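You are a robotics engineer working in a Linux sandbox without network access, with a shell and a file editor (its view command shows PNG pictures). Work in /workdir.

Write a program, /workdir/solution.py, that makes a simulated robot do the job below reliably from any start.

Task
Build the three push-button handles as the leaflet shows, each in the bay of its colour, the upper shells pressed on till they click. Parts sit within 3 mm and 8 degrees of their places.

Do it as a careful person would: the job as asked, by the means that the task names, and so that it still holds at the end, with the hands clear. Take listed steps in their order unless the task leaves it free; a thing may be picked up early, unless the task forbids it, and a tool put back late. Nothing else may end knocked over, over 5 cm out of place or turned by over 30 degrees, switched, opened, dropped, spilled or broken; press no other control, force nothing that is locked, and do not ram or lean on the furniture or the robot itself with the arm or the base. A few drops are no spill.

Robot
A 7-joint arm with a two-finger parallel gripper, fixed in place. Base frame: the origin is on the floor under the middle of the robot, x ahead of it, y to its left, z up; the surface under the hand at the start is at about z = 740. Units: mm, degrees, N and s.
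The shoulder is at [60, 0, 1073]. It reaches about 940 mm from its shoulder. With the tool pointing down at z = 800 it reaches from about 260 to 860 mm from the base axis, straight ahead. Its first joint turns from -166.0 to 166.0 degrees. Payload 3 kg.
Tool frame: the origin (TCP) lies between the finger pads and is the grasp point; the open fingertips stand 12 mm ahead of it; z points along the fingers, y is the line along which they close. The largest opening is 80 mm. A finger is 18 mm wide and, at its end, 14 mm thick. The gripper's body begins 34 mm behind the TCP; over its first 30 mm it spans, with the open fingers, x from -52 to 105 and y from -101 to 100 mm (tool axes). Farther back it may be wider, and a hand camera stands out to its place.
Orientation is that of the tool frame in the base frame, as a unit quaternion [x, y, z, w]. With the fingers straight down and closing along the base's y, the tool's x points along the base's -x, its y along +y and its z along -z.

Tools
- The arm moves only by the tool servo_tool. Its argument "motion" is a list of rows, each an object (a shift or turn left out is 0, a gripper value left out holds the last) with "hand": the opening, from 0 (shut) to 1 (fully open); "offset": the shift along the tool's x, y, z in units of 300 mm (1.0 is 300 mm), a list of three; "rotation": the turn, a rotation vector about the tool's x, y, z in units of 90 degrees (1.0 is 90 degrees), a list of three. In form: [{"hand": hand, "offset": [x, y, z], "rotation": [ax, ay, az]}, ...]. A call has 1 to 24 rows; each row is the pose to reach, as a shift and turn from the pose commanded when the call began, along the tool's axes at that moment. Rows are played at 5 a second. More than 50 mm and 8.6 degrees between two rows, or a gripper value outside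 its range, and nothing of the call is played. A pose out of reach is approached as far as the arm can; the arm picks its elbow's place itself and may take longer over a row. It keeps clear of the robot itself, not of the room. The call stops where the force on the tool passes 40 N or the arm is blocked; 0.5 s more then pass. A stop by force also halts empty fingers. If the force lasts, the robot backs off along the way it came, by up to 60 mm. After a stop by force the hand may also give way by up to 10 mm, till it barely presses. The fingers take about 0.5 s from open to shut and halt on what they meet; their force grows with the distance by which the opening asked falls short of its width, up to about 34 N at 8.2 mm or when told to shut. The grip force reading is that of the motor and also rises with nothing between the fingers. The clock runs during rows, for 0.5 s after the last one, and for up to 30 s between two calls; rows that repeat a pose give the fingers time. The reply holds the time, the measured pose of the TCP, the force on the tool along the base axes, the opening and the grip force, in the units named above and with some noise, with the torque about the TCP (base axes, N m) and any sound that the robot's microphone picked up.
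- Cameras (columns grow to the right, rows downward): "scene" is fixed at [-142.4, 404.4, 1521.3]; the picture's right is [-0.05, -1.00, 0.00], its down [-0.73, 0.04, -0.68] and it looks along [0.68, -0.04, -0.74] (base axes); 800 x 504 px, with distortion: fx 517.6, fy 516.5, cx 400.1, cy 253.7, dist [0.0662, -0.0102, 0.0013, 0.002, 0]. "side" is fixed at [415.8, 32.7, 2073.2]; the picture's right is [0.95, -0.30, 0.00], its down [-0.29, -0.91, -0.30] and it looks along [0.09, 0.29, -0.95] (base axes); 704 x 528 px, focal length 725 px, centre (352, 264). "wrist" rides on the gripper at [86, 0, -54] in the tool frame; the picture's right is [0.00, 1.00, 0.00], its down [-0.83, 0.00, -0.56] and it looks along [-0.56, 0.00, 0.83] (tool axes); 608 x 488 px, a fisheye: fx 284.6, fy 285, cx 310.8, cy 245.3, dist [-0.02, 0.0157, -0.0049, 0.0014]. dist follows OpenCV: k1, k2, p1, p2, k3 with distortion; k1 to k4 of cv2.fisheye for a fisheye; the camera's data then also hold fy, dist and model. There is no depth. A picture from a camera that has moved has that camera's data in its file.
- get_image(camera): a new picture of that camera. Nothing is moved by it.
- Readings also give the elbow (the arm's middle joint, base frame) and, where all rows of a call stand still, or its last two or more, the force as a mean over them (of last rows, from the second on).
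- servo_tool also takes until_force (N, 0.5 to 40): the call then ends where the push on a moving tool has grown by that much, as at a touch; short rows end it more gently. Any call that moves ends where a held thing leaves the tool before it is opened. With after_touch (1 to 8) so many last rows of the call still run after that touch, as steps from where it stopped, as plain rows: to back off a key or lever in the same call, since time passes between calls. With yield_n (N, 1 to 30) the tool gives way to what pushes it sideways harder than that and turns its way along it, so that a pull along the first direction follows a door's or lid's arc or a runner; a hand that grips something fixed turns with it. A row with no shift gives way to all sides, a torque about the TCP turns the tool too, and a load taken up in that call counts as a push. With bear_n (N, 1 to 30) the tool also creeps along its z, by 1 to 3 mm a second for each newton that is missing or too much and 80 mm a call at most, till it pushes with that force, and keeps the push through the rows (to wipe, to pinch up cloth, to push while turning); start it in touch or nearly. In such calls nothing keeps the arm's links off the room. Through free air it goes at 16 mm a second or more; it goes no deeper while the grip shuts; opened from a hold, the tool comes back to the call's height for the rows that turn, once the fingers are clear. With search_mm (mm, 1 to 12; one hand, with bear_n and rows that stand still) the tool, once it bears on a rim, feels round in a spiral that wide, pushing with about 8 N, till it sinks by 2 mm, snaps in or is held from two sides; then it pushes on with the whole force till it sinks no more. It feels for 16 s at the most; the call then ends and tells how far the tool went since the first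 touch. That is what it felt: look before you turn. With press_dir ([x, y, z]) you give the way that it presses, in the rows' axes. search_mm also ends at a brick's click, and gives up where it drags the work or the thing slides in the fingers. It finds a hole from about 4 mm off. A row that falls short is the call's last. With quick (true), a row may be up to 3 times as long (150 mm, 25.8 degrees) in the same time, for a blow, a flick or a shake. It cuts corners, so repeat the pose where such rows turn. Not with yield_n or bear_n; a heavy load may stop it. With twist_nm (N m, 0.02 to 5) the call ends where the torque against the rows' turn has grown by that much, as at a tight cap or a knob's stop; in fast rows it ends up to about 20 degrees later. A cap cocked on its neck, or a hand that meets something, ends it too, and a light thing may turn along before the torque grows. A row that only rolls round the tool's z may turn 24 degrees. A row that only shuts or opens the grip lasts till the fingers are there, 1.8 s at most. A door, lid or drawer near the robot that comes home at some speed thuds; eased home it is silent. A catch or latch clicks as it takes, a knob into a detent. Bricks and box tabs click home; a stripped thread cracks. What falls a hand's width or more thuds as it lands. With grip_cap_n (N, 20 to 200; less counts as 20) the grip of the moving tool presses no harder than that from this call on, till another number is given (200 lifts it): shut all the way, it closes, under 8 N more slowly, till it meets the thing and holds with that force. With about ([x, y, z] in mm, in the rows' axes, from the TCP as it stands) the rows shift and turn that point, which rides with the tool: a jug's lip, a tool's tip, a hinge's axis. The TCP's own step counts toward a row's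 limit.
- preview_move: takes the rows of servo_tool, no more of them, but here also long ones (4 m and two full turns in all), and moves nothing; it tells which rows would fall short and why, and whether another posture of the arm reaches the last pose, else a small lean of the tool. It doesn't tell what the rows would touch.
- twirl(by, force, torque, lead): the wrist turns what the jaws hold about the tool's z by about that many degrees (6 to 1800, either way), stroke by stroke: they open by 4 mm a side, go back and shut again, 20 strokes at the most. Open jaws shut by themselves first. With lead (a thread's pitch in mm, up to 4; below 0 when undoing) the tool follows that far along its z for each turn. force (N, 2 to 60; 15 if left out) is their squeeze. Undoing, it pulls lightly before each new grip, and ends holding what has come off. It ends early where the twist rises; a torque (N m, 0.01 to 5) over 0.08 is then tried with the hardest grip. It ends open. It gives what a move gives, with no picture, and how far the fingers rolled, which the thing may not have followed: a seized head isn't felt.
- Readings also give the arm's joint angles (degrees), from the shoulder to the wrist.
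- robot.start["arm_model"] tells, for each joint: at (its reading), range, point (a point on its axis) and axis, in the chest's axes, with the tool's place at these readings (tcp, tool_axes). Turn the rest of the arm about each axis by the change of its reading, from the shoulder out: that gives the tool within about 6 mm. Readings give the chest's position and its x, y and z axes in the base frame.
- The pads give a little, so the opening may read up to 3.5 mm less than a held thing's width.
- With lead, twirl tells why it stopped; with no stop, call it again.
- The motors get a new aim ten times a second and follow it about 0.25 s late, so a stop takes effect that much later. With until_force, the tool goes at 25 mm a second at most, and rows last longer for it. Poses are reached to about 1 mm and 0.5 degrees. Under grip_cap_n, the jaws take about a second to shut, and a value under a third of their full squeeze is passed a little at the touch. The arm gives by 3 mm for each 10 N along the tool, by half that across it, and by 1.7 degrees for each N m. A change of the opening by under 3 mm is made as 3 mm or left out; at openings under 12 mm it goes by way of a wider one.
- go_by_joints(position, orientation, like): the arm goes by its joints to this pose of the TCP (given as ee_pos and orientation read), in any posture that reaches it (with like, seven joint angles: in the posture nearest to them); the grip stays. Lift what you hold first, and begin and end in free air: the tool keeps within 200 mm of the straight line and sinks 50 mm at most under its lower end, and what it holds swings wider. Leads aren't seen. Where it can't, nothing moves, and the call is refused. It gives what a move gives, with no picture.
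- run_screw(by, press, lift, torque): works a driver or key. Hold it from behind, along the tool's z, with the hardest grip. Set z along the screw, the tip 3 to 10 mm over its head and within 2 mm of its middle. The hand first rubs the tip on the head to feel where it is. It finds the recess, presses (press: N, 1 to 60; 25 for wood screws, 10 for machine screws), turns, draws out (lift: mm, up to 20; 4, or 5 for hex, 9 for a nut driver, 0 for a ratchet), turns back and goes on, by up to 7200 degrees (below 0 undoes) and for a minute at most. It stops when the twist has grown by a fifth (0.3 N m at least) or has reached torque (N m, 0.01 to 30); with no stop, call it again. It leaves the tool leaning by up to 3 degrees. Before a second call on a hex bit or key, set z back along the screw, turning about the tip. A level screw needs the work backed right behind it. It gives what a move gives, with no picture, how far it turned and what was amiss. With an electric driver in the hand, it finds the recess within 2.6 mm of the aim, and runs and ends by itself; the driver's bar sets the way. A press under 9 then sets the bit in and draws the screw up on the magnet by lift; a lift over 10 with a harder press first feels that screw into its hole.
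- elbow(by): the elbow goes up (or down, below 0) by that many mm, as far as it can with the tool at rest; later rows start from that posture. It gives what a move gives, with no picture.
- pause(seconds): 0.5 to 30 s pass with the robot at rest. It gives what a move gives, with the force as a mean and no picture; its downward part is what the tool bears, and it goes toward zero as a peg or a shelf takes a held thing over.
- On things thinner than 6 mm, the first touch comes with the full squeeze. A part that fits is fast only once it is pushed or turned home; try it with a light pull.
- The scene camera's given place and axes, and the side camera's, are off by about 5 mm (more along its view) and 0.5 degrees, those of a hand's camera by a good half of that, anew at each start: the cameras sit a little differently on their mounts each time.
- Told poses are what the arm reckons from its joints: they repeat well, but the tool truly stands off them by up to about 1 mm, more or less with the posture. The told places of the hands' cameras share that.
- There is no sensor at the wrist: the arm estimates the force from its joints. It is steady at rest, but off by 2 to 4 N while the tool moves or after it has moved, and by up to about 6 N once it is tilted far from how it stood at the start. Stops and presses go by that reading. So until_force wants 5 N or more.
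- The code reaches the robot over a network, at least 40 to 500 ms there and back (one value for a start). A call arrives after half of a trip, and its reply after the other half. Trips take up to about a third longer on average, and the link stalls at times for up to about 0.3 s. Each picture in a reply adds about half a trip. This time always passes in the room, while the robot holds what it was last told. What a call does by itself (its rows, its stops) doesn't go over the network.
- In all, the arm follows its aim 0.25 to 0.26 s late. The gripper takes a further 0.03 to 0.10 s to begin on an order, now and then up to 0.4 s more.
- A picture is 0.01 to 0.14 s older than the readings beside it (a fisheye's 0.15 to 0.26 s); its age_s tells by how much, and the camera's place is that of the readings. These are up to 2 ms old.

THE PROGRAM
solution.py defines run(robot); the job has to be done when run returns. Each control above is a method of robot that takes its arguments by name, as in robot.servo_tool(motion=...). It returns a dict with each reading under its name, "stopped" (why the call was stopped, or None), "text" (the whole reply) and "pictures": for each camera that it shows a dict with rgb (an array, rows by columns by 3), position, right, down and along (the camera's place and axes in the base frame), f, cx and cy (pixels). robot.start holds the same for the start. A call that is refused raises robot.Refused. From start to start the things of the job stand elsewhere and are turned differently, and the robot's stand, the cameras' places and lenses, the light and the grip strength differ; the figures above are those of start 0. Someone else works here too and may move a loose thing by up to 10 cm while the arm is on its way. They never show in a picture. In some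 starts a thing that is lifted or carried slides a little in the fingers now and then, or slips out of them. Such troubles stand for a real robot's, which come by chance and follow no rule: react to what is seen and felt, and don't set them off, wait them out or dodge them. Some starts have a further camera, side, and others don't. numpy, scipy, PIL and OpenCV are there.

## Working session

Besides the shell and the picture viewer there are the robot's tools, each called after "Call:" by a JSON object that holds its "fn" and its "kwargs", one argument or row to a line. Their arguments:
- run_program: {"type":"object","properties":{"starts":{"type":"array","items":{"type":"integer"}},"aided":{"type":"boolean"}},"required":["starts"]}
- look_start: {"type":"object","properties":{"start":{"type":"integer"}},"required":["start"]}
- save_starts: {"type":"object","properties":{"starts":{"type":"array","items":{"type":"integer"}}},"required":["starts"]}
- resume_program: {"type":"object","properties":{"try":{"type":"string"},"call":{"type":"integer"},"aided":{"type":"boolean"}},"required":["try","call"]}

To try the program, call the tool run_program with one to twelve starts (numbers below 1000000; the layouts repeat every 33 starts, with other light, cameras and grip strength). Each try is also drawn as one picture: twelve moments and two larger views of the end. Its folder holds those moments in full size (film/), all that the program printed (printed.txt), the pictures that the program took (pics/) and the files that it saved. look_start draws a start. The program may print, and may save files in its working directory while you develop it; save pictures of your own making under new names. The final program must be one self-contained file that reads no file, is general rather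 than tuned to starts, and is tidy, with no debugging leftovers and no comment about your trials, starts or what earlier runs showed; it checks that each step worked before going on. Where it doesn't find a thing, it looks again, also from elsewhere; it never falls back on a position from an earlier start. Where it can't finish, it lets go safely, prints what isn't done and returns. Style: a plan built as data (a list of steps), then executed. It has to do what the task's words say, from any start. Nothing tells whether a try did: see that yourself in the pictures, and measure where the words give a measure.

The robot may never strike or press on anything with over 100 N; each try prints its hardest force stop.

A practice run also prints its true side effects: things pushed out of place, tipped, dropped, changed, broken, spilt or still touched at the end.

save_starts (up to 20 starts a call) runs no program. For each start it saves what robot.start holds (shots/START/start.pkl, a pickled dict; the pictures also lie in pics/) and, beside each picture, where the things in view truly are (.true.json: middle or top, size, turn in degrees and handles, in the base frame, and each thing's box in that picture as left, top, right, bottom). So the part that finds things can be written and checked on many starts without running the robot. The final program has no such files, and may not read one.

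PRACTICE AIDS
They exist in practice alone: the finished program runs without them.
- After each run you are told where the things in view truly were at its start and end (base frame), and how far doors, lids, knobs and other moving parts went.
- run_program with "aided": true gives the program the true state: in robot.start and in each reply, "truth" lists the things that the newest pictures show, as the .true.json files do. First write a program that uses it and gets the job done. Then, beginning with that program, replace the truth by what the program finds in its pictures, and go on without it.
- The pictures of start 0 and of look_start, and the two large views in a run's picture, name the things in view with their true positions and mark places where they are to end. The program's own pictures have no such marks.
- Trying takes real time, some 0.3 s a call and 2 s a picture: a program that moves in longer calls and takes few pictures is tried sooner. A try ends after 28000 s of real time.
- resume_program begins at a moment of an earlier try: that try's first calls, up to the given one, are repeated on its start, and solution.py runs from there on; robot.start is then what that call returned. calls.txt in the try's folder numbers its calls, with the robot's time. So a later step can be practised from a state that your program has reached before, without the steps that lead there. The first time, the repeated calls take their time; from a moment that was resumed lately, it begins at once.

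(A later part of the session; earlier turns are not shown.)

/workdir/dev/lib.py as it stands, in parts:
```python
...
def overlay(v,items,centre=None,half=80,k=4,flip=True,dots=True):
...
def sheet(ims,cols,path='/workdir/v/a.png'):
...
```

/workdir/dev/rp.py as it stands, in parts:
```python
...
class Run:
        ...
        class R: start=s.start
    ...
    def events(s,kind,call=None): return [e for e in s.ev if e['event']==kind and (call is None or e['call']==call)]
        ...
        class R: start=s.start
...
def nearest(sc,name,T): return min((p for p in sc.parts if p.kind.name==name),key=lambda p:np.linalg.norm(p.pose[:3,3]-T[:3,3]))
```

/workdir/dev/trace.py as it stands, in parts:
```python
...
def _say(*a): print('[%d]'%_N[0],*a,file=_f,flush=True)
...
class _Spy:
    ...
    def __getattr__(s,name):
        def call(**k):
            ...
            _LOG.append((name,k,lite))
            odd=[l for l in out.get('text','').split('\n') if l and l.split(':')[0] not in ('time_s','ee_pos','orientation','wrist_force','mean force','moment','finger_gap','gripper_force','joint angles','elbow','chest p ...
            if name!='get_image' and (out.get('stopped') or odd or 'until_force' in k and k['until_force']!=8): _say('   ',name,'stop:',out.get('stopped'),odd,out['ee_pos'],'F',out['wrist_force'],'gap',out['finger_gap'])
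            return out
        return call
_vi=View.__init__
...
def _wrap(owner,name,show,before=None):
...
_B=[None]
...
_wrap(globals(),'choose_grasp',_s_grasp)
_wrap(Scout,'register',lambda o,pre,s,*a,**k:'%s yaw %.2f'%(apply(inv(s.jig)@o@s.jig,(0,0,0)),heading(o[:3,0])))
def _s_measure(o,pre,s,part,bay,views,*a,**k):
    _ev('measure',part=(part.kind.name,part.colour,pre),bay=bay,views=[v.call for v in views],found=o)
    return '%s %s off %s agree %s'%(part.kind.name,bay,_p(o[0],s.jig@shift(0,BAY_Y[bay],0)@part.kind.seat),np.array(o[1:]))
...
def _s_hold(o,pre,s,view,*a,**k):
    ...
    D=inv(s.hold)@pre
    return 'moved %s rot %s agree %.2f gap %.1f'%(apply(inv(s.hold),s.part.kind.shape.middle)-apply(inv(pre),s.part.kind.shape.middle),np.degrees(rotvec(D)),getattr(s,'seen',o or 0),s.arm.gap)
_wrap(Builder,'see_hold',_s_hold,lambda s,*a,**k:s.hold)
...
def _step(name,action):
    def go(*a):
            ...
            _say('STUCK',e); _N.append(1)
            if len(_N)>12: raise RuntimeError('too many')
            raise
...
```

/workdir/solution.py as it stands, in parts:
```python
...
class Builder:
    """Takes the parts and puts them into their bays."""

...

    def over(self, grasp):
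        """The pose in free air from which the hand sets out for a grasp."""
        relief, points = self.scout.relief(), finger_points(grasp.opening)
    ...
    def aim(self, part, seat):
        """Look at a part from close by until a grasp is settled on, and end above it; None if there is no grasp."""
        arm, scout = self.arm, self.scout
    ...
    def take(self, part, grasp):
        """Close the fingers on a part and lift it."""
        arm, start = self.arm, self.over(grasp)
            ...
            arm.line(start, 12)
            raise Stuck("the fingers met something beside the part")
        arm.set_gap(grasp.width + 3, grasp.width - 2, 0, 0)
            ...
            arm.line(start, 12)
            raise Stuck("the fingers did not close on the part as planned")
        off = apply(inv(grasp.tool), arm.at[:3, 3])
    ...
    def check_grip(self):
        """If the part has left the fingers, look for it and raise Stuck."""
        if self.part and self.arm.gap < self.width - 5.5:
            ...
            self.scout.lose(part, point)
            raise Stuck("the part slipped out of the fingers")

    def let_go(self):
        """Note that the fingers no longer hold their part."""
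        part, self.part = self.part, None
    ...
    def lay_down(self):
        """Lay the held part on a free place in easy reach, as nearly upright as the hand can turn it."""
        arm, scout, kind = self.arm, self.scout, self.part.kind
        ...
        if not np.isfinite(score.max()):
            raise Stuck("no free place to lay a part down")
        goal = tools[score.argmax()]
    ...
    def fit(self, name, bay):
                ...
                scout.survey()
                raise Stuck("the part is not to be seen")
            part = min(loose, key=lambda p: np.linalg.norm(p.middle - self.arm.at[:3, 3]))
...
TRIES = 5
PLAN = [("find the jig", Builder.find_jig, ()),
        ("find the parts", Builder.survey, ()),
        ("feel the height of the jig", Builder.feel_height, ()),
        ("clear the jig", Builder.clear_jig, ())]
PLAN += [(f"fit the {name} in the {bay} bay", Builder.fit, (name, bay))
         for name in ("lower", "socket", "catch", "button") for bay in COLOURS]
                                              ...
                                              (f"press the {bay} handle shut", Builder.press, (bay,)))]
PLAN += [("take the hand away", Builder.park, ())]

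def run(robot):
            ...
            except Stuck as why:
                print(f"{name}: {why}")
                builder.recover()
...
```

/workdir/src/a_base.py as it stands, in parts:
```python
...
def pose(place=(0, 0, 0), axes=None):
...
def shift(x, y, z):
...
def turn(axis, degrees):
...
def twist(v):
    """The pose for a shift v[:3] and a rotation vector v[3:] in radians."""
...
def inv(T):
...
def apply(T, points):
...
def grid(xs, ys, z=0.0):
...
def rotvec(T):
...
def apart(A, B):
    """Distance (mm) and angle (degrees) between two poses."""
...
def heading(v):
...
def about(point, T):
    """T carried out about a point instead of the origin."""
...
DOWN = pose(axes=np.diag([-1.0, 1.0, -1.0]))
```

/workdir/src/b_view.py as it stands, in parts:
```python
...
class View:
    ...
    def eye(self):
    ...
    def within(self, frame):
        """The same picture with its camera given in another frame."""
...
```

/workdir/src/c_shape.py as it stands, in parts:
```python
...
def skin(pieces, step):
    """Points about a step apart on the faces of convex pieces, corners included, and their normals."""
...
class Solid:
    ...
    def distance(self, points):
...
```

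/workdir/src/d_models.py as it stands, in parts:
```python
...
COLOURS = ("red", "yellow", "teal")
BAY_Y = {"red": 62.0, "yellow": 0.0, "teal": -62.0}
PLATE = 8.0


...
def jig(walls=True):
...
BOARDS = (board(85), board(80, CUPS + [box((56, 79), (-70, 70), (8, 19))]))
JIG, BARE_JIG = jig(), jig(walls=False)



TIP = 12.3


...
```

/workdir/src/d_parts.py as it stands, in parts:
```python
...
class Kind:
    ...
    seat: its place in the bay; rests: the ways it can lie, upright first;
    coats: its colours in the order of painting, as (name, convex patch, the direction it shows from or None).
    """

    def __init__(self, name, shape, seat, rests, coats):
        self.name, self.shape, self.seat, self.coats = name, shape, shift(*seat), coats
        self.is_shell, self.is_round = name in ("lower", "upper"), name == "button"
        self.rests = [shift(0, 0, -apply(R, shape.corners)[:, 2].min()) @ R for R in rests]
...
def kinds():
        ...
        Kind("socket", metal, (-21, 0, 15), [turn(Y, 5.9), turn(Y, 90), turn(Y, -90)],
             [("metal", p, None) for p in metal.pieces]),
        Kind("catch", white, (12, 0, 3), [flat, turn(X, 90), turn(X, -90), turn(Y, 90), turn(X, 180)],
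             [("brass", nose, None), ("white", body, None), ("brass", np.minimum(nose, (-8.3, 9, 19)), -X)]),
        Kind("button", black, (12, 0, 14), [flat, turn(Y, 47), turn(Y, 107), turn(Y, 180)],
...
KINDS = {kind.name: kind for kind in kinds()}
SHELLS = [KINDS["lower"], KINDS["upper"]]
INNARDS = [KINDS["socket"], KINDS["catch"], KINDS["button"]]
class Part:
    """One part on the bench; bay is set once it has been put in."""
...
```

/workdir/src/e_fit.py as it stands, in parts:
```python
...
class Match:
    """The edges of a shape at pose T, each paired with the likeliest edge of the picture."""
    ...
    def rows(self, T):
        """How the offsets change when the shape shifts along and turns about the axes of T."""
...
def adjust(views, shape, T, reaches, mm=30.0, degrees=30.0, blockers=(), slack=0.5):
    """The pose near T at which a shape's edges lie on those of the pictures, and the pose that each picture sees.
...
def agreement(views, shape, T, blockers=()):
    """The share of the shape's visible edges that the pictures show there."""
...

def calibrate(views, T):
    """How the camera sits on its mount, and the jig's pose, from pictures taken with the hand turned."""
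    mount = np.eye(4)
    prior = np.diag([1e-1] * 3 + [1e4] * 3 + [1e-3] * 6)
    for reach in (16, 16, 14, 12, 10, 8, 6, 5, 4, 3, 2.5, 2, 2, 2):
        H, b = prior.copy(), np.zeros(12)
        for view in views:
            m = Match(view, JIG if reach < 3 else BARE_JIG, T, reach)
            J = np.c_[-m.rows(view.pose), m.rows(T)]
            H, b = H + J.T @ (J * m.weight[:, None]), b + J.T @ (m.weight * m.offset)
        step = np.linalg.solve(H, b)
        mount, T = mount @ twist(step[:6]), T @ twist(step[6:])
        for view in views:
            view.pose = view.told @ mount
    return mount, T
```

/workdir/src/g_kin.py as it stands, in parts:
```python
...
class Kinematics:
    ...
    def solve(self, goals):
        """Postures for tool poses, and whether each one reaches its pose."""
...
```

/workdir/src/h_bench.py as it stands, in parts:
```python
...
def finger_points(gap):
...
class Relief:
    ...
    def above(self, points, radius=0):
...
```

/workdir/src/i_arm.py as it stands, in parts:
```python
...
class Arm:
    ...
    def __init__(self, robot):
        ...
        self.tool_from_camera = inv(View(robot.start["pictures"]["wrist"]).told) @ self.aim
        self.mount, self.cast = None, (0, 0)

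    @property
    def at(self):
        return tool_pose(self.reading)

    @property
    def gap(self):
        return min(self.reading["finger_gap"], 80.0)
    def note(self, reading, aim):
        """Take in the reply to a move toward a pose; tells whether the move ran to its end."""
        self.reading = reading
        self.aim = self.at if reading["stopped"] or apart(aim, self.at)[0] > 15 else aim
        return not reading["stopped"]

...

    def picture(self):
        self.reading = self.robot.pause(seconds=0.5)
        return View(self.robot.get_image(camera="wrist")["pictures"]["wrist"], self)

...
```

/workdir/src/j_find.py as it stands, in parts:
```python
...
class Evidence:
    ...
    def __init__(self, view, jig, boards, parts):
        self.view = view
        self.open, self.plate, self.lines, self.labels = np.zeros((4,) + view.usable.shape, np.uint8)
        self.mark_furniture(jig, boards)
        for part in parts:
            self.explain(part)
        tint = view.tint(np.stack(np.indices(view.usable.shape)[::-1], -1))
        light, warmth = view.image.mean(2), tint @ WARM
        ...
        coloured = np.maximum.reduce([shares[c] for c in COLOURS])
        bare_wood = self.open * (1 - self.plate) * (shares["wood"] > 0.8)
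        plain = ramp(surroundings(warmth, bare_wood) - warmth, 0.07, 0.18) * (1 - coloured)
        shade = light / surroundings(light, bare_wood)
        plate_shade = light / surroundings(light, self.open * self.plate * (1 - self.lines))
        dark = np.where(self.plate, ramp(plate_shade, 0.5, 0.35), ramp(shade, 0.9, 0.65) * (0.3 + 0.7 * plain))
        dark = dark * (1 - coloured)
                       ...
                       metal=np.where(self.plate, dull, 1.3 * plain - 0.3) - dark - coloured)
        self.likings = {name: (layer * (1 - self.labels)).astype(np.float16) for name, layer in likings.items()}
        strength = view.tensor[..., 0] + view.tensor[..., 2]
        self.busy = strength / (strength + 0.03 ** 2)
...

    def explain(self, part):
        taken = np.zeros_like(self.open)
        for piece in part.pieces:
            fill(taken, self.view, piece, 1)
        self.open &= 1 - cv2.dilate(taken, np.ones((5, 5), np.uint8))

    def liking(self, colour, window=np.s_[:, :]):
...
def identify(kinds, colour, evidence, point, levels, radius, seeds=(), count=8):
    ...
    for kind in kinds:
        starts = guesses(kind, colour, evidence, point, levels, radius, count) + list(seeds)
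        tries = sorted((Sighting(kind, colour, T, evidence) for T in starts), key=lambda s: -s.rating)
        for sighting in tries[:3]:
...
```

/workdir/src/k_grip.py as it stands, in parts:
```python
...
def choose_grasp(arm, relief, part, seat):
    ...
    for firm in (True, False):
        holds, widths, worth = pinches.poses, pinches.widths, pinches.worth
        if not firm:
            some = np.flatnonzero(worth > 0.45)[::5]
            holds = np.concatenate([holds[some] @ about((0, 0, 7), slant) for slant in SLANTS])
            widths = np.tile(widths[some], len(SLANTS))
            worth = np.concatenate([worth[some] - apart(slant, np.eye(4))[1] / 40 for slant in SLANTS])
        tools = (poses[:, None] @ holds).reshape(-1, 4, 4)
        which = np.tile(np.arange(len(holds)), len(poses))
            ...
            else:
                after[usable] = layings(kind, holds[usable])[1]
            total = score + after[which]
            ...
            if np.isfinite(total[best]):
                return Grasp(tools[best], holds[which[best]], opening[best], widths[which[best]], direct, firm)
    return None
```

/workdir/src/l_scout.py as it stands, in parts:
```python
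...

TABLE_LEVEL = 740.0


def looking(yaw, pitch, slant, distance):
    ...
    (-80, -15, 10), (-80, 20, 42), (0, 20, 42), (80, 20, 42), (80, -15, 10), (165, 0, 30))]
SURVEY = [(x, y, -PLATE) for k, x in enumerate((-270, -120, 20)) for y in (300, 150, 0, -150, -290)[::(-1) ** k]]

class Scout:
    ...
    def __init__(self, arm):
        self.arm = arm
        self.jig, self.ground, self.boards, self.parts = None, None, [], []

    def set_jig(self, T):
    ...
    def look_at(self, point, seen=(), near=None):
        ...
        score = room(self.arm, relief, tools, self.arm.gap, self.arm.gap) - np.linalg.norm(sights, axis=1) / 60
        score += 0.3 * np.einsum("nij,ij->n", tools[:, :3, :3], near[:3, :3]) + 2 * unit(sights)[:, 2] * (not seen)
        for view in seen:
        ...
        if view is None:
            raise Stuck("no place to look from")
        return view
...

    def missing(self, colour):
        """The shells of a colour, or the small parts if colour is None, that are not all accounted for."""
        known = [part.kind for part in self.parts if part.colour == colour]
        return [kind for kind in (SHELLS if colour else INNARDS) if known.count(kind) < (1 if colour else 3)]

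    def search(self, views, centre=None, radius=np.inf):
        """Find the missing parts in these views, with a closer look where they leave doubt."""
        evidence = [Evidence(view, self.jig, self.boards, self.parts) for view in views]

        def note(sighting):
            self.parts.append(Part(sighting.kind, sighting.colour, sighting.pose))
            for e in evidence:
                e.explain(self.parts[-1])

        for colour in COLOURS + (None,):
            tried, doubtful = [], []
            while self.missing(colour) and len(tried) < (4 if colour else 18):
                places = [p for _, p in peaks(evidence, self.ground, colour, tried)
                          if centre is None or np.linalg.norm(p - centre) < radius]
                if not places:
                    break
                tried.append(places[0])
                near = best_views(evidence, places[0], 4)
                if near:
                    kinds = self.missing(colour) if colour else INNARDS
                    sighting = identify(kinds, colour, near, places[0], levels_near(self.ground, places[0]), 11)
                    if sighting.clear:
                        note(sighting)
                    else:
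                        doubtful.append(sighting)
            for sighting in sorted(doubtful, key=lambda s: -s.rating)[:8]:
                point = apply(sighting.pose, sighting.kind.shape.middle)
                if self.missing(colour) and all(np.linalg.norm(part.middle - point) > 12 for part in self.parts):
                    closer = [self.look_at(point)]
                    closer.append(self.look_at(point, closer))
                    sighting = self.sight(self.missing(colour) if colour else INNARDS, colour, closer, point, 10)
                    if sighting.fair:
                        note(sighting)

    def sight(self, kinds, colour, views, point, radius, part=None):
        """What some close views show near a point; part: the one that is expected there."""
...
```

View /workdir/v/a.png

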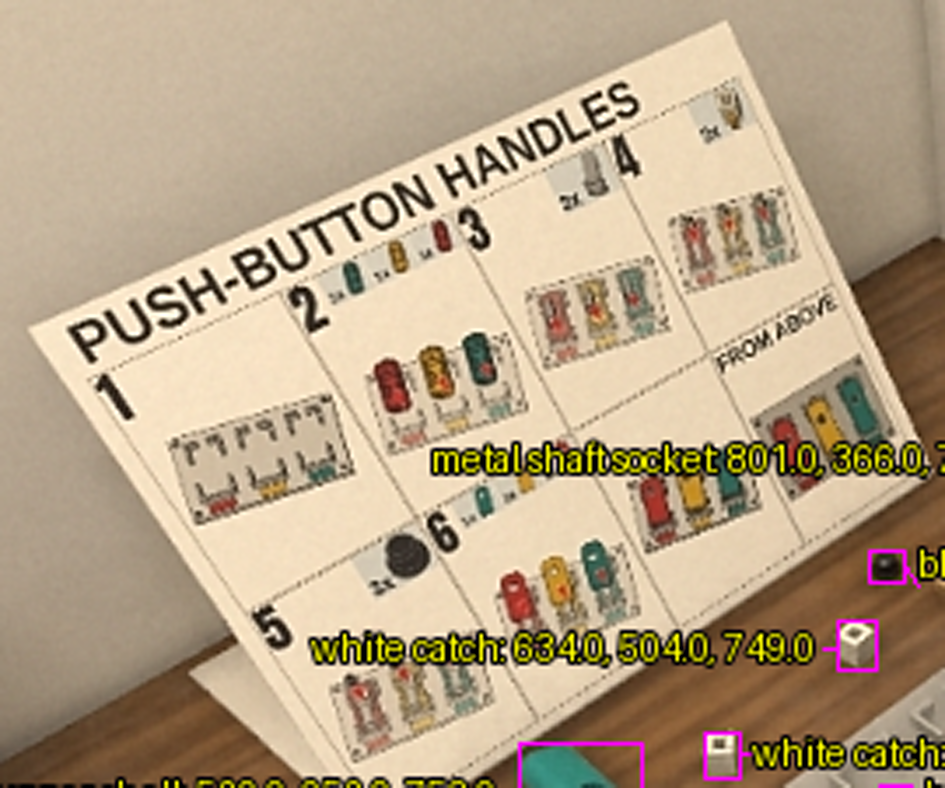

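```bash
cd /workdir; python3 - <<'E'
import re
def sub(path, old, new):
    s=open(path).read(); assert s.count(old)==1,(path,old[:50],s.count(old)); open(path,'w').write(s.replace(old,new))

s=open('src/e_fit.py').read()
s=s[:s.index('def calibrate(')]+'''def calibrate(views, T):
    """How the camera sits on its mount, and the jig's pose, from pictures taken with the hand turned.

    Each picture is allowed a small error of its own, as the arm stands a little off its told pose.
    """
    mount, own = np.eye(4), np.zeros((len(views), 6))
    prior = np.diag([1e-1] * 3 + [1e4] * 3 + [1e-3] * 6)
    loose = np.diag(np.repeat([0.4, math.radians(0.1)], 3) ** -2)
    for reach in (16, 16, 14, 12, 10, 8, 6, 6, 5, 4, 3, 2.5, 2, 2, 2):
        H, b, kept = prior.copy(), np.zeros(12), []
        for view, error in zip(views, own):
            view.pose = view.told @ mount @ twist(error)
            m = Match(view, JIG if reach < 3 else BARE_JIG, T, reach)
            J, weight = np.c_[-m.rows(view.pose), m.rows(T)], m.weight / min(9, max(1, reach / 2) ** 2)
            Hk, bk = J.T @ (J * weight[:, None]), J.T @ (weight * m.offset)
            give, pull = np.linalg.inv(Hk[:6, :6] + loose), bk[:6] - loose @ error
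            H, b = H + Hk - Hk[:, :6] @ give @ Hk[:6], b + bk - Hk[:, :6] @ give @ pull
            kept.append((give, pull, Hk[:6]))
        step = np.linalg.solve(H, b)
        own += [give @ (pull - tie @ step) for give, pull, tie in kept]
        mount, T = mount @ twist(step[:6]), T @ twist(step[6:])
    for view, error in zip(views, own):
        view.pose = view.told @ mount @ twist(error)
    return mount, T

'''
open('src/e_fit.py','w').write(s)

sub('src/d_parts.py','''    coats: its colours in the order of painting, as (name, convex patch, the direction it shows from or None).
    """

    def __init__(self, name, shape, seat, rests, coats):
        self.name, self.shape, self.seat, self.coats = name, shape, shift(*seat), coats
''','''    coats: its colours in the order of painting, as (name, convex patch, the direction it shows from or None);
    seems: how much higher than it is its bevels and its shadow make it look on a top.
    """

    def __init__(self, name, shape, seat, rests, coats, seems=0.0):
        self.name, self.shape, self.seat, self.coats, self.seems = name, shape, shift(*seat), coats, seems
''')
sub('src/d_parts.py','''[("metal", p, None) for p in metal.pieces]),''','''[("metal", p, None) for p in metal.pieces], -1.4),''')
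sub('src/d_parts.py','''(-8.3, 9, 19)), -X)]),''','''(-8.3, 9, 19)), -X)], 0.8),''')
sub('src/d_models.py','''JIG, BARE_JIG = jig(), jig(walls=False)



TIP = 12.3
''','''JIG, BARE_JIG = jig(), jig(walls=False)
TIP = 12.3  # how far the finger tips stand ahead of the TCP
''')
sub('src/l_scout.py','''TABLE_LEVEL = 740.0

''','')
sub('src/d_models.py','''PLATE = 8.0
''','''TABLE_LEVEL, PLATE = 740.0, 8.0
''')

# arm
sub('src/i_arm.py','''        self.mount, self.cast = None, (0, 0)
''','''        self.mount, self.cast, self.clicks = None, (0, 0), 0
''')
sub('src/i_arm.py','''        self.reading = reading
        self.aim =''','''        self.reading = reading
        self.clicks += any(sound in str(reading.get("heard")) for sound in ("snap", "click"))
        self.aim =''')
sub('src/i_arm.py','''    def picture(self):
        self.reading = self.robot.pause(seconds=0.5)
''','''    def feel_round(self, width):
        """Bear down lightly and feel round in a spiral till the held part sinks."""
        down = -self.aim[2, :3]
        self.note(self.robot.servo_tool(motion=[{}, {}], bear_n=8, search_mm=width, press_dir=down.tolist()), self.aim)
        self.aim = self.at

    def picture(self):
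        self.note(self.robot.pause(seconds=0.5), self.aim)
''')

# evidence
sub('src/j_find.py','''        self.open, self.plate, self.lines, self.labels = np.zeros((4,) + view.usable.shape, np.uint8)
        self.mark_furniture(jig, boards)
        for part in parts:
            self.explain(part)
''','''        self.open, self.plate, self.lines, self.labels, hollow = np.zeros((5,) + view.usable.shape, np.uint8)
        self.mark_furniture(jig, boards)
        for part in parts:
            if part.bay and part.kind.name == "lower":
                hollow |= self.covered(part)
            else:
                self.explain(part)
''')
sub('src/j_find.py','''        bare_wood = self.open * (1 - self.plate) * (shares["wood"] > 0.8)
''','''        bare_wood = self.open * (1 - self.plate) * (shares["wood"] > 0.8)
        inside = cv2.erode(hollow, np.ones((9, 9), np.uint8))
        foreign = cv2.dilate(inside * (coloured < 0.5), np.ones((5, 5), np.uint8))
        self.lines, self.plate = np.where(hollow, 1 - foreign, self.lines), self.plate * (1 - inside)
''')
sub('src/j_find.py','''        self.likings = {name: (layer * (1 - self.labels)).astype(np.float16) for name, layer in likings.items()}
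''','''        for name in COLOURS + ("brass",):
            likings[name] = likings[name] * (1 - hollow)
        self.likings = {name: (layer * (1 - self.labels)).astype(np.float16) for name, layer in likings.items()}
''')
sub('src/j_find.py','''    def explain(self, part):
        taken = np.zeros_like(self.open)
        for piece in part.pieces:
            fill(taken, self.view, piece, 1)
        self.open &= 1 - cv2.dilate(taken, np.ones((5, 5), np.uint8))
''','''    def covered(self, part):
        taken = np.zeros_like(self.open)
        for piece in part.pieces:
            fill(taken, self.view, piece, 1)
            fill(taken, self.view, piece + part.kind.seems * Z, 1)
        return cv2.dilate(taken, np.ones((5, 5), np.uint8))

    def explain(self, part):
        self.open &= 1 - self.covered(part)
''')
sub('src/j_find.py','''    @property
    def clear(self):''','''    @property
    def true_pose(self):
        return shift(0, 0, -self.kind.seems) @ self.pose

    @property
    def clear(self):''')
sub('src/j_find.py','''        starts = guesses(kind, colour, evidence, point, levels, radius, count) + list(seeds)
''','''        starts = guesses(kind, colour, evidence, point, np.add(levels, kind.seems), radius, count)
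        starts += [shift(0, 0, kind.seems) @ T for T in seeds]
''')

# loose grasps straighten in the fingers
sub('src/k_grip.py','''        holds, widths, worth = pinches.poses, pinches.widths, pinches.worth
        if not firm:
            some = np.flatnonzero(worth > 0.45)[::5]
            holds = np.concatenate([holds[some] @ about((0, 0, 7), slant) for slant in SLANTS])
''','''        holds, widths, worth = pinches.poses, pinches.widths, pinches.worth
        straight = holds
        if not firm:
            some = np.flatnonzero(worth > 0.45)[::5]
            straight = np.tile(holds[some], (len(SLANTS), 1, 1))
            holds = np.concatenate([holds[some] @ about((0, 0, 7), slant) for slant in SLANTS])
''')
sub('src/k_grip.py','''layings(kind, holds[usable])[1]''','''layings(kind, straight[usable])[1]''')
sub('src/k_grip.py','''Grasp(tools[best], holds[which[best]],''','''Grasp(tools[best], straight[which[best]],''')

s=open('src/l_scout.py').read()
s=s.replace('''        self.jig, self.ground, self.boards, self.parts = None, None, [], []
''','''        self.jig, self.ground, self.boards, self.parts, self.misleading = None, None, [], [], []
''')
s=s[:s.index('    def missing(self, colour):')]+'''    def missing(self, colour):
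        """The shells of a colour, or the small parts if colour is None, that are not all accounted for."""
        known = [part.kind for part in self.parts if part.colour == colour]
        return [kind for kind in (SHELLS if colour else INNARDS) if known.count(kind) < (1 if colour else 3)]

    def complete(self):
        return not any(self.missing(colour) for colour in COLOURS + (None,))

    def search(self, views, centre=None, radius=np.inf):
        """Find the missing parts in these views, with a closer look where they leave doubt."""
        evidence = [Evidence(view, self.jig, self.boards, self.parts) for view in views]

        def note(sighting):
            self.parts.append(Part(sighting.kind, sighting.colour, sighting.true_pose))
            for e in evidence:
                e.explain(self.parts[-1])

        for colour in COLOURS + (None,):
            tried, doubtful = [], []
            while self.missing(colour) and len(tried) < (4 if colour else 18 if centre is None else 6):
                places = [p for _, p in peaks(evidence, self.ground, colour, tried)
                          if centre is None or np.linalg.norm(p - centre) < radius]
                if not places:
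                    break
                tried.append(places[0])
                near = best_views(evidence, places[0], 4)
                if near:
                    kinds = self.missing(colour) if colour else INNARDS
                    sighting = identify(kinds, colour, near, places[0], self.levels(places[0]), 11)
                    if sighting.clear and all(np.linalg.norm(p - places[0]) > 20 for p in self.misleading):
                        note(sighting)
                    else:
                        doubtful.append(sighting)
            for sighting in sorted(doubtful, key=lambda s: -s.rating)[:8 if centre is None else 3]:
                point = apply(sighting.pose, sighting.kind.shape.middle)
                if self.missing(colour) and all(np.linalg.norm(part.middle - point) > 9 for part in self.parts):
                    closer = self.look_round(point)
                    if closer:
                        sighting = self.sight(self.missing(colour) if colour else INNARDS, colour, closer, point, 10)
                        if sighting.fair:
                            note(sighting)

    def look_round(self, point, views=(), count=2):
        """These views of a point, made up to a number with close ones from other sides as far as there are any."""
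        views = list(views)
        try:
            while len(views) < count:
                views.append(self.look_at(point, views))
        except NoWay:
            pass
        return views

    def levels(self, point, part=None):
        """The heights at which a part near a point may rest, the floors of the seated lower shells included."""
        levels = levels_near(self.relief(*(other for other in self.parts if other is part or not other.bay)), point)
        for lower in (self.seated(KINDS["lower"], bay) for bay in COLOURS):
            if lower and lower.kind.shape.distance(apply(inv(lower.pose), point[None]) * (1, 1, 0) + 12 * Z)[0] < 0:
                return [lower.pose[2, 3] + z for z in (4, 10, 15, 21)]
        return levels

    def sight(self, kinds, colour, views, point, radius, part=None):
        """What some close views show near a point; part: the one that is expected there."""
        others = [other for other in self.parts if other is not part]
        evidence = [Evidence(view, self.jig, self.boards, others) for view in views]
        return identify(kinds, colour, evidence, point, self.levels(point, part), radius, [part.pose] if part else ())

    def confirm(self, part, views):
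        """Correct a loose part's pose from close views; if it is not there, look for it and raise Stuck."""
        sighting = self.sight([part.kind], part.colour, views, part.middle, 8, part)
        if not sighting.fair:
            self.misleading.append(part.middle)
            self.lose(part, part.middle)
            raise Stuck("the part is not where it was expected")
        part.pose = sighting.true_pose

    def lose(self, part, point):
        """Forget where a part was and look for it: round a point, then in the bays, then everywhere."""
        self.parts.remove(part)
        x, y, _ = apply(inv(self.jig), point)
        around = [(np.clip(x + dx, -330, 90), np.clip(y + dy, -340, 320), -PLATE)
                  for dx, dy in ((-70, -65), (-70, 65), (40, 65), (40, -65))]
        self.search(self.pictures_of(around, 165), point, 170)
        for middle in (apply(self.jig, (0, y, 12)) for y in BAY_Y.values()):
            if not self.complete() and np.linalg.norm(middle - point) < 130:
                self.search(self.look_round(middle), middle, 55)
        if not self.complete():
            self.survey()

    def register(self, view, held=()):
        """The shift and turn by which the jig is seen to stand off its place from this posture of the arm."""
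        blockers = [(part.kind.shape, part.pose) for part in self.parts if np.linalg.norm(part.middle - self.jig[:3, 3]) < 170]
        T = adjust([view], JIG, self.jig, (5, 4, 3, 2, 2), 1.5, 0.2, blockers + list(held), 0.01)[0]
        return T @ inv(self.jig)

    def seated(self, kind, bay):
        return next((part for part in self.parts if part.kind is kind and part.bay == bay), None)

    def seat(self, kind, bay):
        """The pose that a part has in its bay, going by the parts that are there already."""
        lower, catch = self.seated(KINDS["lower"], bay), self.seated(KINDS["catch"], bay)
        T = self.jig @ shift(0, BAY_Y[bay], 0)
        if lower and kind.name != "lower":
            T = pose((lower.pose - T)[:3, 3] * (0.6, 0.6, 0)) @ T
        T = T @ kind.seat
        if catch and kind.name == "button":
            T = pose((catch.pose - T)[:3, 3] * (0.8, 0.8, 0)) @ T
        return T

    def lead_in(self, kind, bay):
        """A shift from a part's seat that it keeps on its way down, and the height at which it gives it up.

        So the catch's nose passes the socket's end, and the upper shell's hole goes over the button.
        """
        button = self.seated(KINDS["button"], bay)
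        if kind.name == "catch":
            return [(2.2 * self.jig[:3, 0], 13.0)]
        if kind.name == "upper" and button:
            return [((button.middle - apply(self.seat(kind, bay), (12, 0, 0))) * (0.8, 0.8, 0), 3.5)]
        return []

    def measure(self, part, views):
        """The pose of a part that should sit in its bay, and how well the views bear it out."""
        blockers = [(JIG, self.jig)] + [
            (other.kind.shape.screen if other.kind.name == "lower" else other.kind.shape, other.pose)
            for other in self.parts if other.bay and other is not part]
        T = adjust(views, part.kind.shape, shift(0, 0, part.kind.seems) @ part.pose, (5, 4, 3, 2, 2), 2, 4, blockers, 0.2)[0]
        return shift(0, 0, -part.kind.seems) @ T, agreement(views, part.kind.shape, T, blockers)

    def sits(self, part, views):
        """Whether the views show a part in its seat; if so, its pose is corrected by them."""
        kind = part.kind
        T, seen = self.measure(part, [view.within(self.register(view)) for view in views])
        seat = self.jig @ shift(0, BAY_Y[part.bay], 0) @ kind.seat
        off = apply(T, kind.shape.middle) - apply(seat, kind.shape.middle)
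        if seen < 0.4 or np.linalg.norm(off[:2]) > 2.8 or abs(off[2]) > 2.5 or mismatch(kind, T, seat)[1] > 6.5:
            return False
        part.pose = pose(off * (1, 1, 0)) @ seat
        return True

    def inspect(self, bay, views=()):
        """Check from two sides the parts that show in a bay; one that doesn't sit right counts as loose again."""
        parts = [part for part in (self.seated(kind, bay) for kind in reversed(KINDS.values())) if part]
        hidden = {name for part in parts for name in HIDES[part.kind.name]}
        views = self.look_round(parts[0].middle, views) if parts else []
        for part in parts:
            if part.kind.name not in hidden and not self.sits(part, views):
                more = self.look_round(part.middle, views, len(views) + 2)[-2:]
                if not self.sits(part, more):
                    part.bay = None
                    self.confirm(part, views[-1:] + more)
                    raise Stuck(f"the {part.kind.name} does not sit right")

'''
s=s.replace('''            raise Stuck("no place to look from")''','''            raise NoWay("no place to look from")''')
s=s.replace('''SURVEY = [''','''HIDES = {"lower": (), "socket": ("lower",), "catch": ("lower",), "button": ("lower", "catch"),
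         "upper": ("lower", "socket", "catch")}
SURVEY = [''')
open('src/l_scout.py','w').write(s)
E
cat > src/m_job.py <<'E'
# ---------------------------------------------------------------- handling the parts

LIFT = 36.0


class Builder:
    """Takes the parts and puts them into their bays."""

    def __init__(self, robot):
        self.arm = Arm(robot)
        self.scout = Scout(self.arm)
        self.part = self.hold = self.width = None
        self.clicked = set()

    def over(self, grasp):
        """The pose in free air from which the hand sets out for a grasp."""
        relief, points = self.scout.relief(), finger_points(grasp.opening)
        for height in (26, 34, 44, 56):
            tool = pose(height * way_out(grasp.tool)) @ grasp.tool
            if relief.clears(tool[None], points, 6, 8)[0]:
                break
        return tool

    def aim(self, part, seat):
        """Look at a part from close by until a grasp is settled on, and end above it; None if there is no grasp."""
        arm, scout = self.arm, self.scout
        grasp = choose_grasp(arm, scout.relief(part), part, seat)
        views = [scout.look_at(part.middle, near=grasp.tool if grasp else None)]
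        for _ in range(3):
            if grasp:
                arm.set_gap(grasp.opening)
            view = scout.look(scout.relief(), [self.over(grasp)]) if grasp else None
            views.append(view or scout.look_at(part.middle, views))
            scout.confirm(part, views[-3:])
            grasp = choose_grasp(arm, scout.relief(part), part, seat)
            if grasp is None or (view and np.all(np.less(apart(self.over(grasp), arm.at), (20, 22)))):
                return grasp
        arm.set_gap(grasp.opening)
        arm.travel(scout.relief(), self.over(grasp))
        return grasp

    def take(self, part, grasp):
        """Close the fingers on a part and lift it."""
        arm, start = self.arm, self.over(grasp)
        arm.line(start, gap=grasp.opening)
        if arm.line(pose(12 * way_out(grasp.tool)) @ grasp.tool, 6, until_force=8):
            arm.line(grasp.tool, 3, until_force=8)
        if apart(arm.at, grasp.tool)[0] > 2.5:
            arm.line(start, 12)
            raise Stuck("the fingers met something beside the part")
        arm.set_gap(grasp.width + 3, grasp.width - 2, 0, 0)
        if not grasp.width - 5 < arm.gap < (grasp.width + 1.5 if grasp.firm else grasp.opening):
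            arm.set_gap(grasp.opening, grasp.opening)
            arm.line(start, 12)
            raise Stuck("the fingers did not close on the part as planned")
        off = apply(inv(grasp.tool), arm.at[:3, 3])
        self.part, self.hold, self.width = part, grasp.hold @ shift(off[0], 0, off[2]), min(arm.gap, grasp.width)
        self.scout.parts.remove(part)
        arm.rise(LIFT)
        self.check_grip()

    @property
    def holding(self):
        return self.part is not None and self.arm.gap > self.width - 5.5

    def check_grip(self):
        """If the part has left the fingers, look for it and raise Stuck."""
        if self.part and not self.holding:
            part, point = self.let_go(), np.r_[self.arm.at[:2, 3], TABLE_LEVEL + 10]
            self.arm.rise(30)
            self.arm.set_gap(40)
            self.scout.lose(part, point)
            raise Stuck("the part slipped out of the fingers")

    def let_go(self):
        """Note that the fingers no longer hold their part."""
        part, self.part = self.part, None
        part.pose = self.arm.at @ inv(self.hold)
        self.scout.parts.append(part)
        return part

    def carry(self, goal):
        load = apply(inv(self.hold), self.part.kind.skin[::3])
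        try:
            self.arm.travel(self.scout.relief(), goal, np.vstack([load, load - 6 * goal[2, :3]]))
        finally:
            self.check_grip()

    def see_hold(self, view):
        """Correct from a picture how the part sits between the pads, where it may have slid; tells if it could."""
        shape, views, down = self.part.kind.shape, [view.within(view.tool)], -view.tool[2, :3]
        fits = []
        for slide in (0, 2.5, 5, 7.5, 10):
            T = adjust(views, shape, pose(slide * down) @ inv(self.hold), (5, 4, 3, 2, 2),
                       (0.7, 0.7, 1.0 if slide else 0.6), (0.5, 1.5, 0.5), slack=0.01)[0]
            fits.append((agreement(views, shape, T) - 0.06 * (slide > 0), T))
        seen, T = max(fits, key=lambda fit: fit[0])
        if seen > 0.35:
            self.hold = inv(T)
        return seen > 0.35

    def release(self, opening):
        self.arm.set_gap(self.width + 3, opening, opening)
        part = self.let_go()
        self.arm.rise(LIFT)
        return part

    def lay_down(self):
        """Lay the held part on a free place in easy reach, as nearly upright as the hand can turn it."""
        arm, scout, kind = self.arm, self.scout, self.part.kind
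        relief, tool = scout.relief(), layings(kind, self.hold[None])[0][0]
        tool = pose(-apply(tool @ inv(self.hold), kind.shape.middle) * (1, 1, 0)) @ tool
        spots = grid(np.arange(-320, 131, 15), np.arange(-285, 286, 15), -PLATE).reshape(-1, 3)
        free = np.minimum(relief.free_radius(spots) - kind.shape.radius, 55)
        spots = apply(scout.jig, spots)
        reach = np.linalg.norm((spots - arm.kinematics.shoulder)[:, :2], axis=1)
        merit = free / 10 - np.linalg.norm(spots - arm.at[:3, 3], axis=1) / 150 - np.maximum(np.abs(reach - 530) - 70, 0) / 25
        best = np.argsort(-merit)[:40:2]
        tools = np.array([pose(spots[k]) @ turn(Z, yaw) @ tool for k in best for yaw in range(0, 360, 30)])
        opening = min(breadth(kind, self.hold[None])[0] + 12, 80)
        score = room(arm, relief, shift(0, 0, 1) @ tools, self.width, opening) + np.repeat(merit[best], 12)
        score += 0.1 * np.einsum("nij,ij->n", tools[:, :3, :3], arm.at[:3, :3])
        if not np.isfinite(score.max()):
            raise Stuck("no free place to lay a part down")
        goal = tools[score.argmax()]
        self.carry(shift(0, 0, LIFT) @ goal)
        if arm.line(shift(0, 0, 12) @ goal, 6, until_force=8):
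            arm.line(shift(0, 0, -1) @ goal, 2, until_force=6)
        self.check_grip()
        part = self.release(opening)
        levelled = nearest_rest(kind, part.pose)[2]
        part.pose = shift(0, 0, spots[0, 2] - apply(levelled, kind.shape.corners)[:, 2].min()) @ levelled

    def sink(self, goal, stages):
        """Lower the hand to a goal, feeling for the way where the part meets a rim; tells whether it got there.

        stages: shifts from the goal, each with the height down to which it is kept.
        """
        arm, near = self.arm, 2.3 if self.part.kind.name in ("socket", "upper") else 4.0

        def height():
            return arm.at[2, 3] - goal[2, 3]

        for aside, level in stages:
            for attempt in range(4):
                if height() < max(level + 1, near) or not self.holding:
                    break
                if attempt == 3:
                    return False
                aim = pose(aside) @ goal
                arm.line(shift(0, 0, height() + 0.3) @ aim, 2, until_force=6)
                arm.line(shift(0, 0, level) @ aim, 2, until_force=6)
                if height() >= max(level + 1, near) and self.holding:
                    arm.feel_round(3 if attempt < 2 else 4.5)
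        return True

    def insert(self, bay):
        """Bring the held part over its bay, lower it into its seat, let go and check that it sits."""
        arm, scout, kind = self.arm, self.scout, self.part.kind
        relief = scout.relief()
        seat = seatings(arm, relief, kind, scout.seat(kind, bay), self.hold[None], np.array([self.width]))[0][0]
        depth = -relief.above(apply(seat, kind.skin), 2).min()
        stages = scout.lead_in(kind, bay) + [(np.zeros(3), -1.5)]
        arrived = False
        for _ in range(2):
            self.carry(shift(0, 0, depth + 14) @ seat @ self.hold)
            view = arm.picture()
            self.check_grip()
            if not self.see_hold(view):
                break
            goal = scout.register(view, [(kind.shape, view.tool @ inv(self.hold))]) @ seat @ self.hold
            arm.line(pose(stages[0][0] + (depth + 3) * Z) @ goal, 6, until_force=8)
            arrived = self.sink(goal, stages)
            if arrived:
                break
            arm.rise(depth + 10 - (arm.at - goal)[2, 3])
        if not arrived:
            self.lay_down()
            scout.inspect(bay)
            raise Stuck("the part would not go in")
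        part = self.release(breadth(kind, self.hold[None])[0] + 5)
        part.bay, part.pose = bay, seat
        scout.inspect(bay, [arm.picture()])

    def move_off(self, part):
        """Take a part and lay it on a free place."""
        grasp = self.aim(part, None)
        if grasp is None:
            return self.make_room(part)
        self.take(part, grasp)
        self.lay_down()

    def make_room(self, part):
        """Move off the nearest loose part that may keep the fingers from this one."""
        scout = self.scout
        for other in sorted(scout.parts, key=lambda other: np.linalg.norm(other.middle - part.middle)):
            near = np.linalg.norm(other.middle - part.middle) < other.kind.shape.radius + part.kind.shape.radius + 45
            if near and other is not part and not other.bay and choose_grasp(self.arm, scout.relief(other), other, None):
                grasp = self.aim(other, None)
                if grasp:
                    self.take(other, grasp)
                    return self.lay_down()
        raise Stuck("there is no way to take the part")

    def in_the_way(self, bays, but=None):
        """The topmost loose part that lies in these bays or in the fingers' room beside them; None if none does."""
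        back = inv(self.scout.jig)
        parts = [part for part in self.scout.parts if not part.bay and part is not but and any(
            (np.abs(apply(back @ part.pose, part.kind.skin)[:, :2] - (0, BAY_Y[bay])) < (48, 44)).all(1).any()
            for bay in bays)]
        return max(parts, key=lambda part: part.middle[2], default=None)

    def recover(self):
        """Get the hand into free air and empty."""
        for _ in range(3):
            try:
                if self.arm.at[2, 3] < TABLE_LEVEL + 90:
                    self.arm.rise(30)
                self.check_grip()
                if self.part:
                    self.lay_down()
                return
            except Stuck as why:
                print(f"while getting the hand free: {why}")
        if self.part:
            self.arm.line(shift(0, 0, TABLE_LEVEL - self.arm.at[2, 3]) @ self.arm.aim, 5, until_force=6)
            self.release(min(self.width + 12, 80))

    # ------------------------------------------------------------ the steps of the plan

    def find_jig(self):
        self.scout.find_jig()

    def find_parts(self):
        self.scout.survey()

    def feel_height(self):
        self.scout.feel_height()

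    def clear_jig(self):
        for _ in range(12):
            if not self.in_the_way(COLOURS):
                return
            self.move_off(self.in_the_way(COLOURS))
        raise Stuck("parts still lie on the jig")

    def fit(self, name, bay):
        """Put a part of this kind into a bay, after any part before it that is not in its seat."""
        scout, kind = self.scout, KINDS[name]
        for earlier in list(KINDS)[:list(KINDS).index(name)][-1:]:
            self.fit(earlier, bay)
        for _ in range(8):
            if scout.seated(kind, bay):
                return
            loose = [part for part in scout.parts if part.kind is kind and not part.bay and part.colour in (None, bay)]
            if not loose:
                scout.survey()
                raise Stuck("the part is not to be seen")
            part = min(loose, key=lambda part: np.linalg.norm(part.middle - self.arm.at[:3, 3]))
            if self.in_the_way([bay], part):
                self.move_off(self.in_the_way([bay], part))
                continue
            grasp = self.aim(part, scout.seat(kind, bay))
            if grasp is None:
                self.make_room(part)
                continue
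            self.take(part, grasp)
            if grasp.direct:
                self.insert(bay)
            else:
                self.lay_down()
        if not scout.seated(kind, bay):
            raise Stuck("the part could not be brought to lie so that it can be put in")

    def check(self, bay):
        """See that all that goes inside a handle sits right before it is shut."""
        self.fit("button", bay)
        self.scout.inspect(bay)

    def press(self, bay):
        """Put a handle's upper shell on and press it with the shut fingers, beside the button, till it clicks."""
        arm, scout, kind = self.arm, self.scout, KINDS["upper"]
        clicks = arm.clicks
        self.fit("upper", bay)
        for x, force in ((-7, 27), (-7, 34), (-22, 32)):
            relief, top = scout.relief(), scout.seat(kind, bay) @ shift(x, 0, 15 + TIP)
            tools = np.array([top @ turn(Z, yaw) @ DOWN for yaw in (0, 180)])
            nearness = np.einsum("nij,ij->n", tools[:, :3, :3], arm.at[:3, :3])
            tool = tools[np.where(arm.reaches(relief, tools), nearness, -9).argmax()]
            arm.travel(relief, shift(0, 0, 18) @ tool)
            arm.set_gap(0, 0)
            arm.line(shift(0, 0, 8) @ tool, 4, until_force=7)
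            low = not arm.reading["stopped"] and arm.line(shift(0, 0, 4) @ tool, 2, until_force=7)
            if low:
                arm.line(shift(0, 0, -20) @ tool, 1.1, until_force=force)
            arm.line(shift(0, 0, 30) @ tool, 12)
            if arm.clicks > clicks:
                self.clicked.add(bay)
                return
        upper = scout.seated(kind, bay)
        upper.bay = None
        self.move_off(upper)
        scout.inspect(bay)
        raise Stuck("the shell would not click home")

    def look_over(self):
        """See that each handle that has clicked is whole and in its bay."""
        for bay in sorted(self.clicked):
            upper = self.scout.seated(KINDS["upper"], bay)
            views = self.scout.look_round(upper.middle)
            if not self.scout.sits(upper, views) and not self.scout.sits(upper, self.scout.look_round(upper.middle, views, 4)[-2:]):
                print(f"the {bay} handle has clicked but does not look right")

    def park(self):
        self.arm.rise(90)
        self.arm.set_gap(80)


# ---------------------------------------------------------------- the plan

TRIES = 6
PLAN = [("find the jig", Builder.find_jig, ()),
        ("find the parts", Builder.find_parts, ()),
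        ("feel the height of the jig", Builder.feel_height, ()),
        ("clear the jig", Builder.clear_jig, ())]
PLAN += [(f"fit the {name} in the {bay} bay", Builder.fit, (name, bay))
         for name in ("lower", "socket", "catch", "button") for bay in COLOURS]
PLAN += [(f"check the {bay} bay", Builder.check, (bay,)) for bay in COLOURS]
PLAN += [(f"put on and press the {bay} upper shell", Builder.press, (bay,)) for bay in COLOURS]
PLAN += [("look the handles over", Builder.look_over, ()),
         ("take the hand away", Builder.park, ())]


def run(robot):
    builder = Builder(robot)
    for name, action, arguments in PLAN:
        for _ in range(TRIES):
            try:
                action(builder, *arguments)
                break
            except (Stuck, robot.Refused) as why:
                print(f"{name}: {why}")
                builder.recover()
        else:
            print(f"gave up: {name}")
            if builder.arm.mount is None:
                break
    for bay in COLOURS:
        print(f"the {bay} handle is {'done' if bay in builder.clicked else 'NOT done'}")
E
python3 - <<'E'
p='/workdir/dev/trace.py'; s=open(p).read()
s=s.replace('''def _s_measure(o,pre,s,part,bay,views,*a,**k):
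''','''def _s_measure(o,pre,s,part,views,*a,**k):
    bay=part.bay
''')
s=s.replace('''    return 'moved %s rot %s agree %.2f gap %.1f'%(apply(inv(s.hold),s.part.kind.shape.middle)-apply(inv(pre),s.part.kind.shape.middle),np.degrees(rotvec(D)),getattr(s,'seen',o or 0),s.arm.gap)''',
'''    return '%s %s moved %s rot %s agree %.2f gap %.1f'%(s.part.kind.name,o,apply(inv(s.hold),s.part.kind.shape.middle)-apply(inv(pre),s.part.kind.shape.middle),np.degrees(rotvec(D)),agreement([view.within(view.tool)],s.part.kind.shape,inv(s.hold)),s.arm.gap)''')
s=s.replace('''_wrap(Scout,'register',lambda o,pre,s,*a,**k:'%s yaw %.2f'%(apply(inv(s.jig)@o@s.jig,(0,0,0)),heading(o[:3,0])))''',
'''_wrap(Scout,'register',lambda o,pre,s,v,held=():'%s yaw %.2f'%(apply(inv(s.jig)@o@s.jig,(0,0,0)),heading(o[:3,0])) if held else None)
_wrap(Builder,'sink',lambda o,pre,s,goal,stages:'%s %s off %s calls %d'%(s.part.kind.name,o,s.scout.jig[:3,:3].T@(s.arm.at-goal)[:3,3],_N[0]-pre),lambda *a:_N[0])''')
old=s[s.index("            odd=[l for"):s.index("            return out\n        return call")]
s=s.replace(old,'''            odd=[l[:60] for l in out.get('text','').split('\\n') if l and l.split(':')[0] not in ('time_s','ee_pos','orientation','wrist_force','mean force','moment','finger_gap','gripper_force','joint angles','elbow','chest position','chest axes','stopped','stops so far') and not l.startswith(('joints allow','stopped','truth'))]
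            if name!='get_image' and (out.get('stopped') or odd): _say('   ',name,'stop:',str(out.get('stopped')).split(';')[0].replace('the force on the tool changed by as much as was asked','touch')[:70],odd,'z %.1f'%(out['ee_pos'][2]-(_B[0].scout.jig[2,3] if _B[0].scout.jig is not None else 0)),'F',out['wrist_force'],'gap',out['finger_gap'])
''')
s=s.replace("if len(_N)>12","if len(_N)>16")
open(p,'w').write(s)
E
cd dev; export OMP_NUM_THREADS=1 OPENBLAS_NUM_THREADS=1; cat > t22.py <<'E'
from rp import *
r=Run('011_start0'); e=r.events('identify')[0]; e0=dict(e,mount=None)
cal=[r.view(c,e0) for c in r.calls[:7]]
J=adjust(cal[:1],JIG,e['jig'],(10,8,6,4,3,2),(30,30,1),(.1,.1,10),slack=.01)[0]
t=time.time(); m,T=calibrate(cal,J); R=inv(r.arm.tool_from_camera)[:3,:3]
print(R@m[:3,3],np.degrees(R@rotvec(m)),T[:3,3],agreement(cal,JIG,T),time.time()-t)
m=e['mount']; print(R@m[:3,3],np.degrees(R@rotvec(m)))
# tipped catch in teal bay
q=r.events('measure',453)[0]; sc=r.scout(q); p=nearest(sc,'catch',q['part'][2]); V=[r.view(c,q) for c in q['views']]
print(sc.sits(p,V)); p.bay=None
s=sc.sight([p.kind],None,V,p.middle,8,p); print(s.rating,s.edges,s.latest,s.paint,s.fair,apply(inv(sc.jig)@s.pose,p.kind.shape.middle),s.pose[2,:3])
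ims=[overlay(v,[(p.kind.shape,s.pose)],half=60,k=3.2) for v in V]
E_=Evidence(V[0],sc.jig,sc.boards,[o for o in sc.parts if o is not p])
for c in (374,401,252,480):
    q=r.events('measure',c)[0]; sc=r.scout(q); p=nearest(sc,q['part'][0],q['part'][2]); V=[r.view(c,q) for c in q['views']]
    print(sc.sits(p,V)); p.bay=None
    s=sc.sight([p.kind],None,V,p.middle,8,p); print(s.rating,s.edges,s.latest,s.paint,s.fair,apply(inv(sc.jig)@s.pose,p.kind.shape.middle),s.pose[2,:3])
    if c!=401: ims+=[overlay(v,[(p.kind.shape,s.pose)],half=60,k=3.2) for v in V]
sheet(ims,4)
E
python3 t22.py
```

```text
[-1.86 -2.29  0.9 ] [-0.14 -0.34 -0.19] [504.91 469.78 747.34] 0.6623152451661125 0.21352267265319824
[-1.89 -3.67  1.1 ] [-0.21 -0.33 -1.12]
False
291.2231689455637 0.4914880431885423 0.46970009136672114 0.6510873869249977 True [ 10.9  -61.73  18.53] [-0.49 -0.    0.87]
True
466.70275210841913 0.7180845003690733 0.7407198093945021 0.6104985129949059 True [10.92 62.12 13.49] [ 0. -0.  1.]
True
281.3826584911814 0.5859270389334544 0.5980357595565321 0.4293312977208254 True [14.38  0.16 12.85] [ 0. -0.  1.]
True
490.2338669119637 0.677461054194642 0.6840722023891316 0.5691909734747834 True [-19.88  63.25  12.35] [0.08 0.   1.  ]
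True
95.85421791551569 0.5468641172352587 0.5325070785211207 0.609867421049479 True [14.39 61.13 23.54] [-0. -0.  1.]
```

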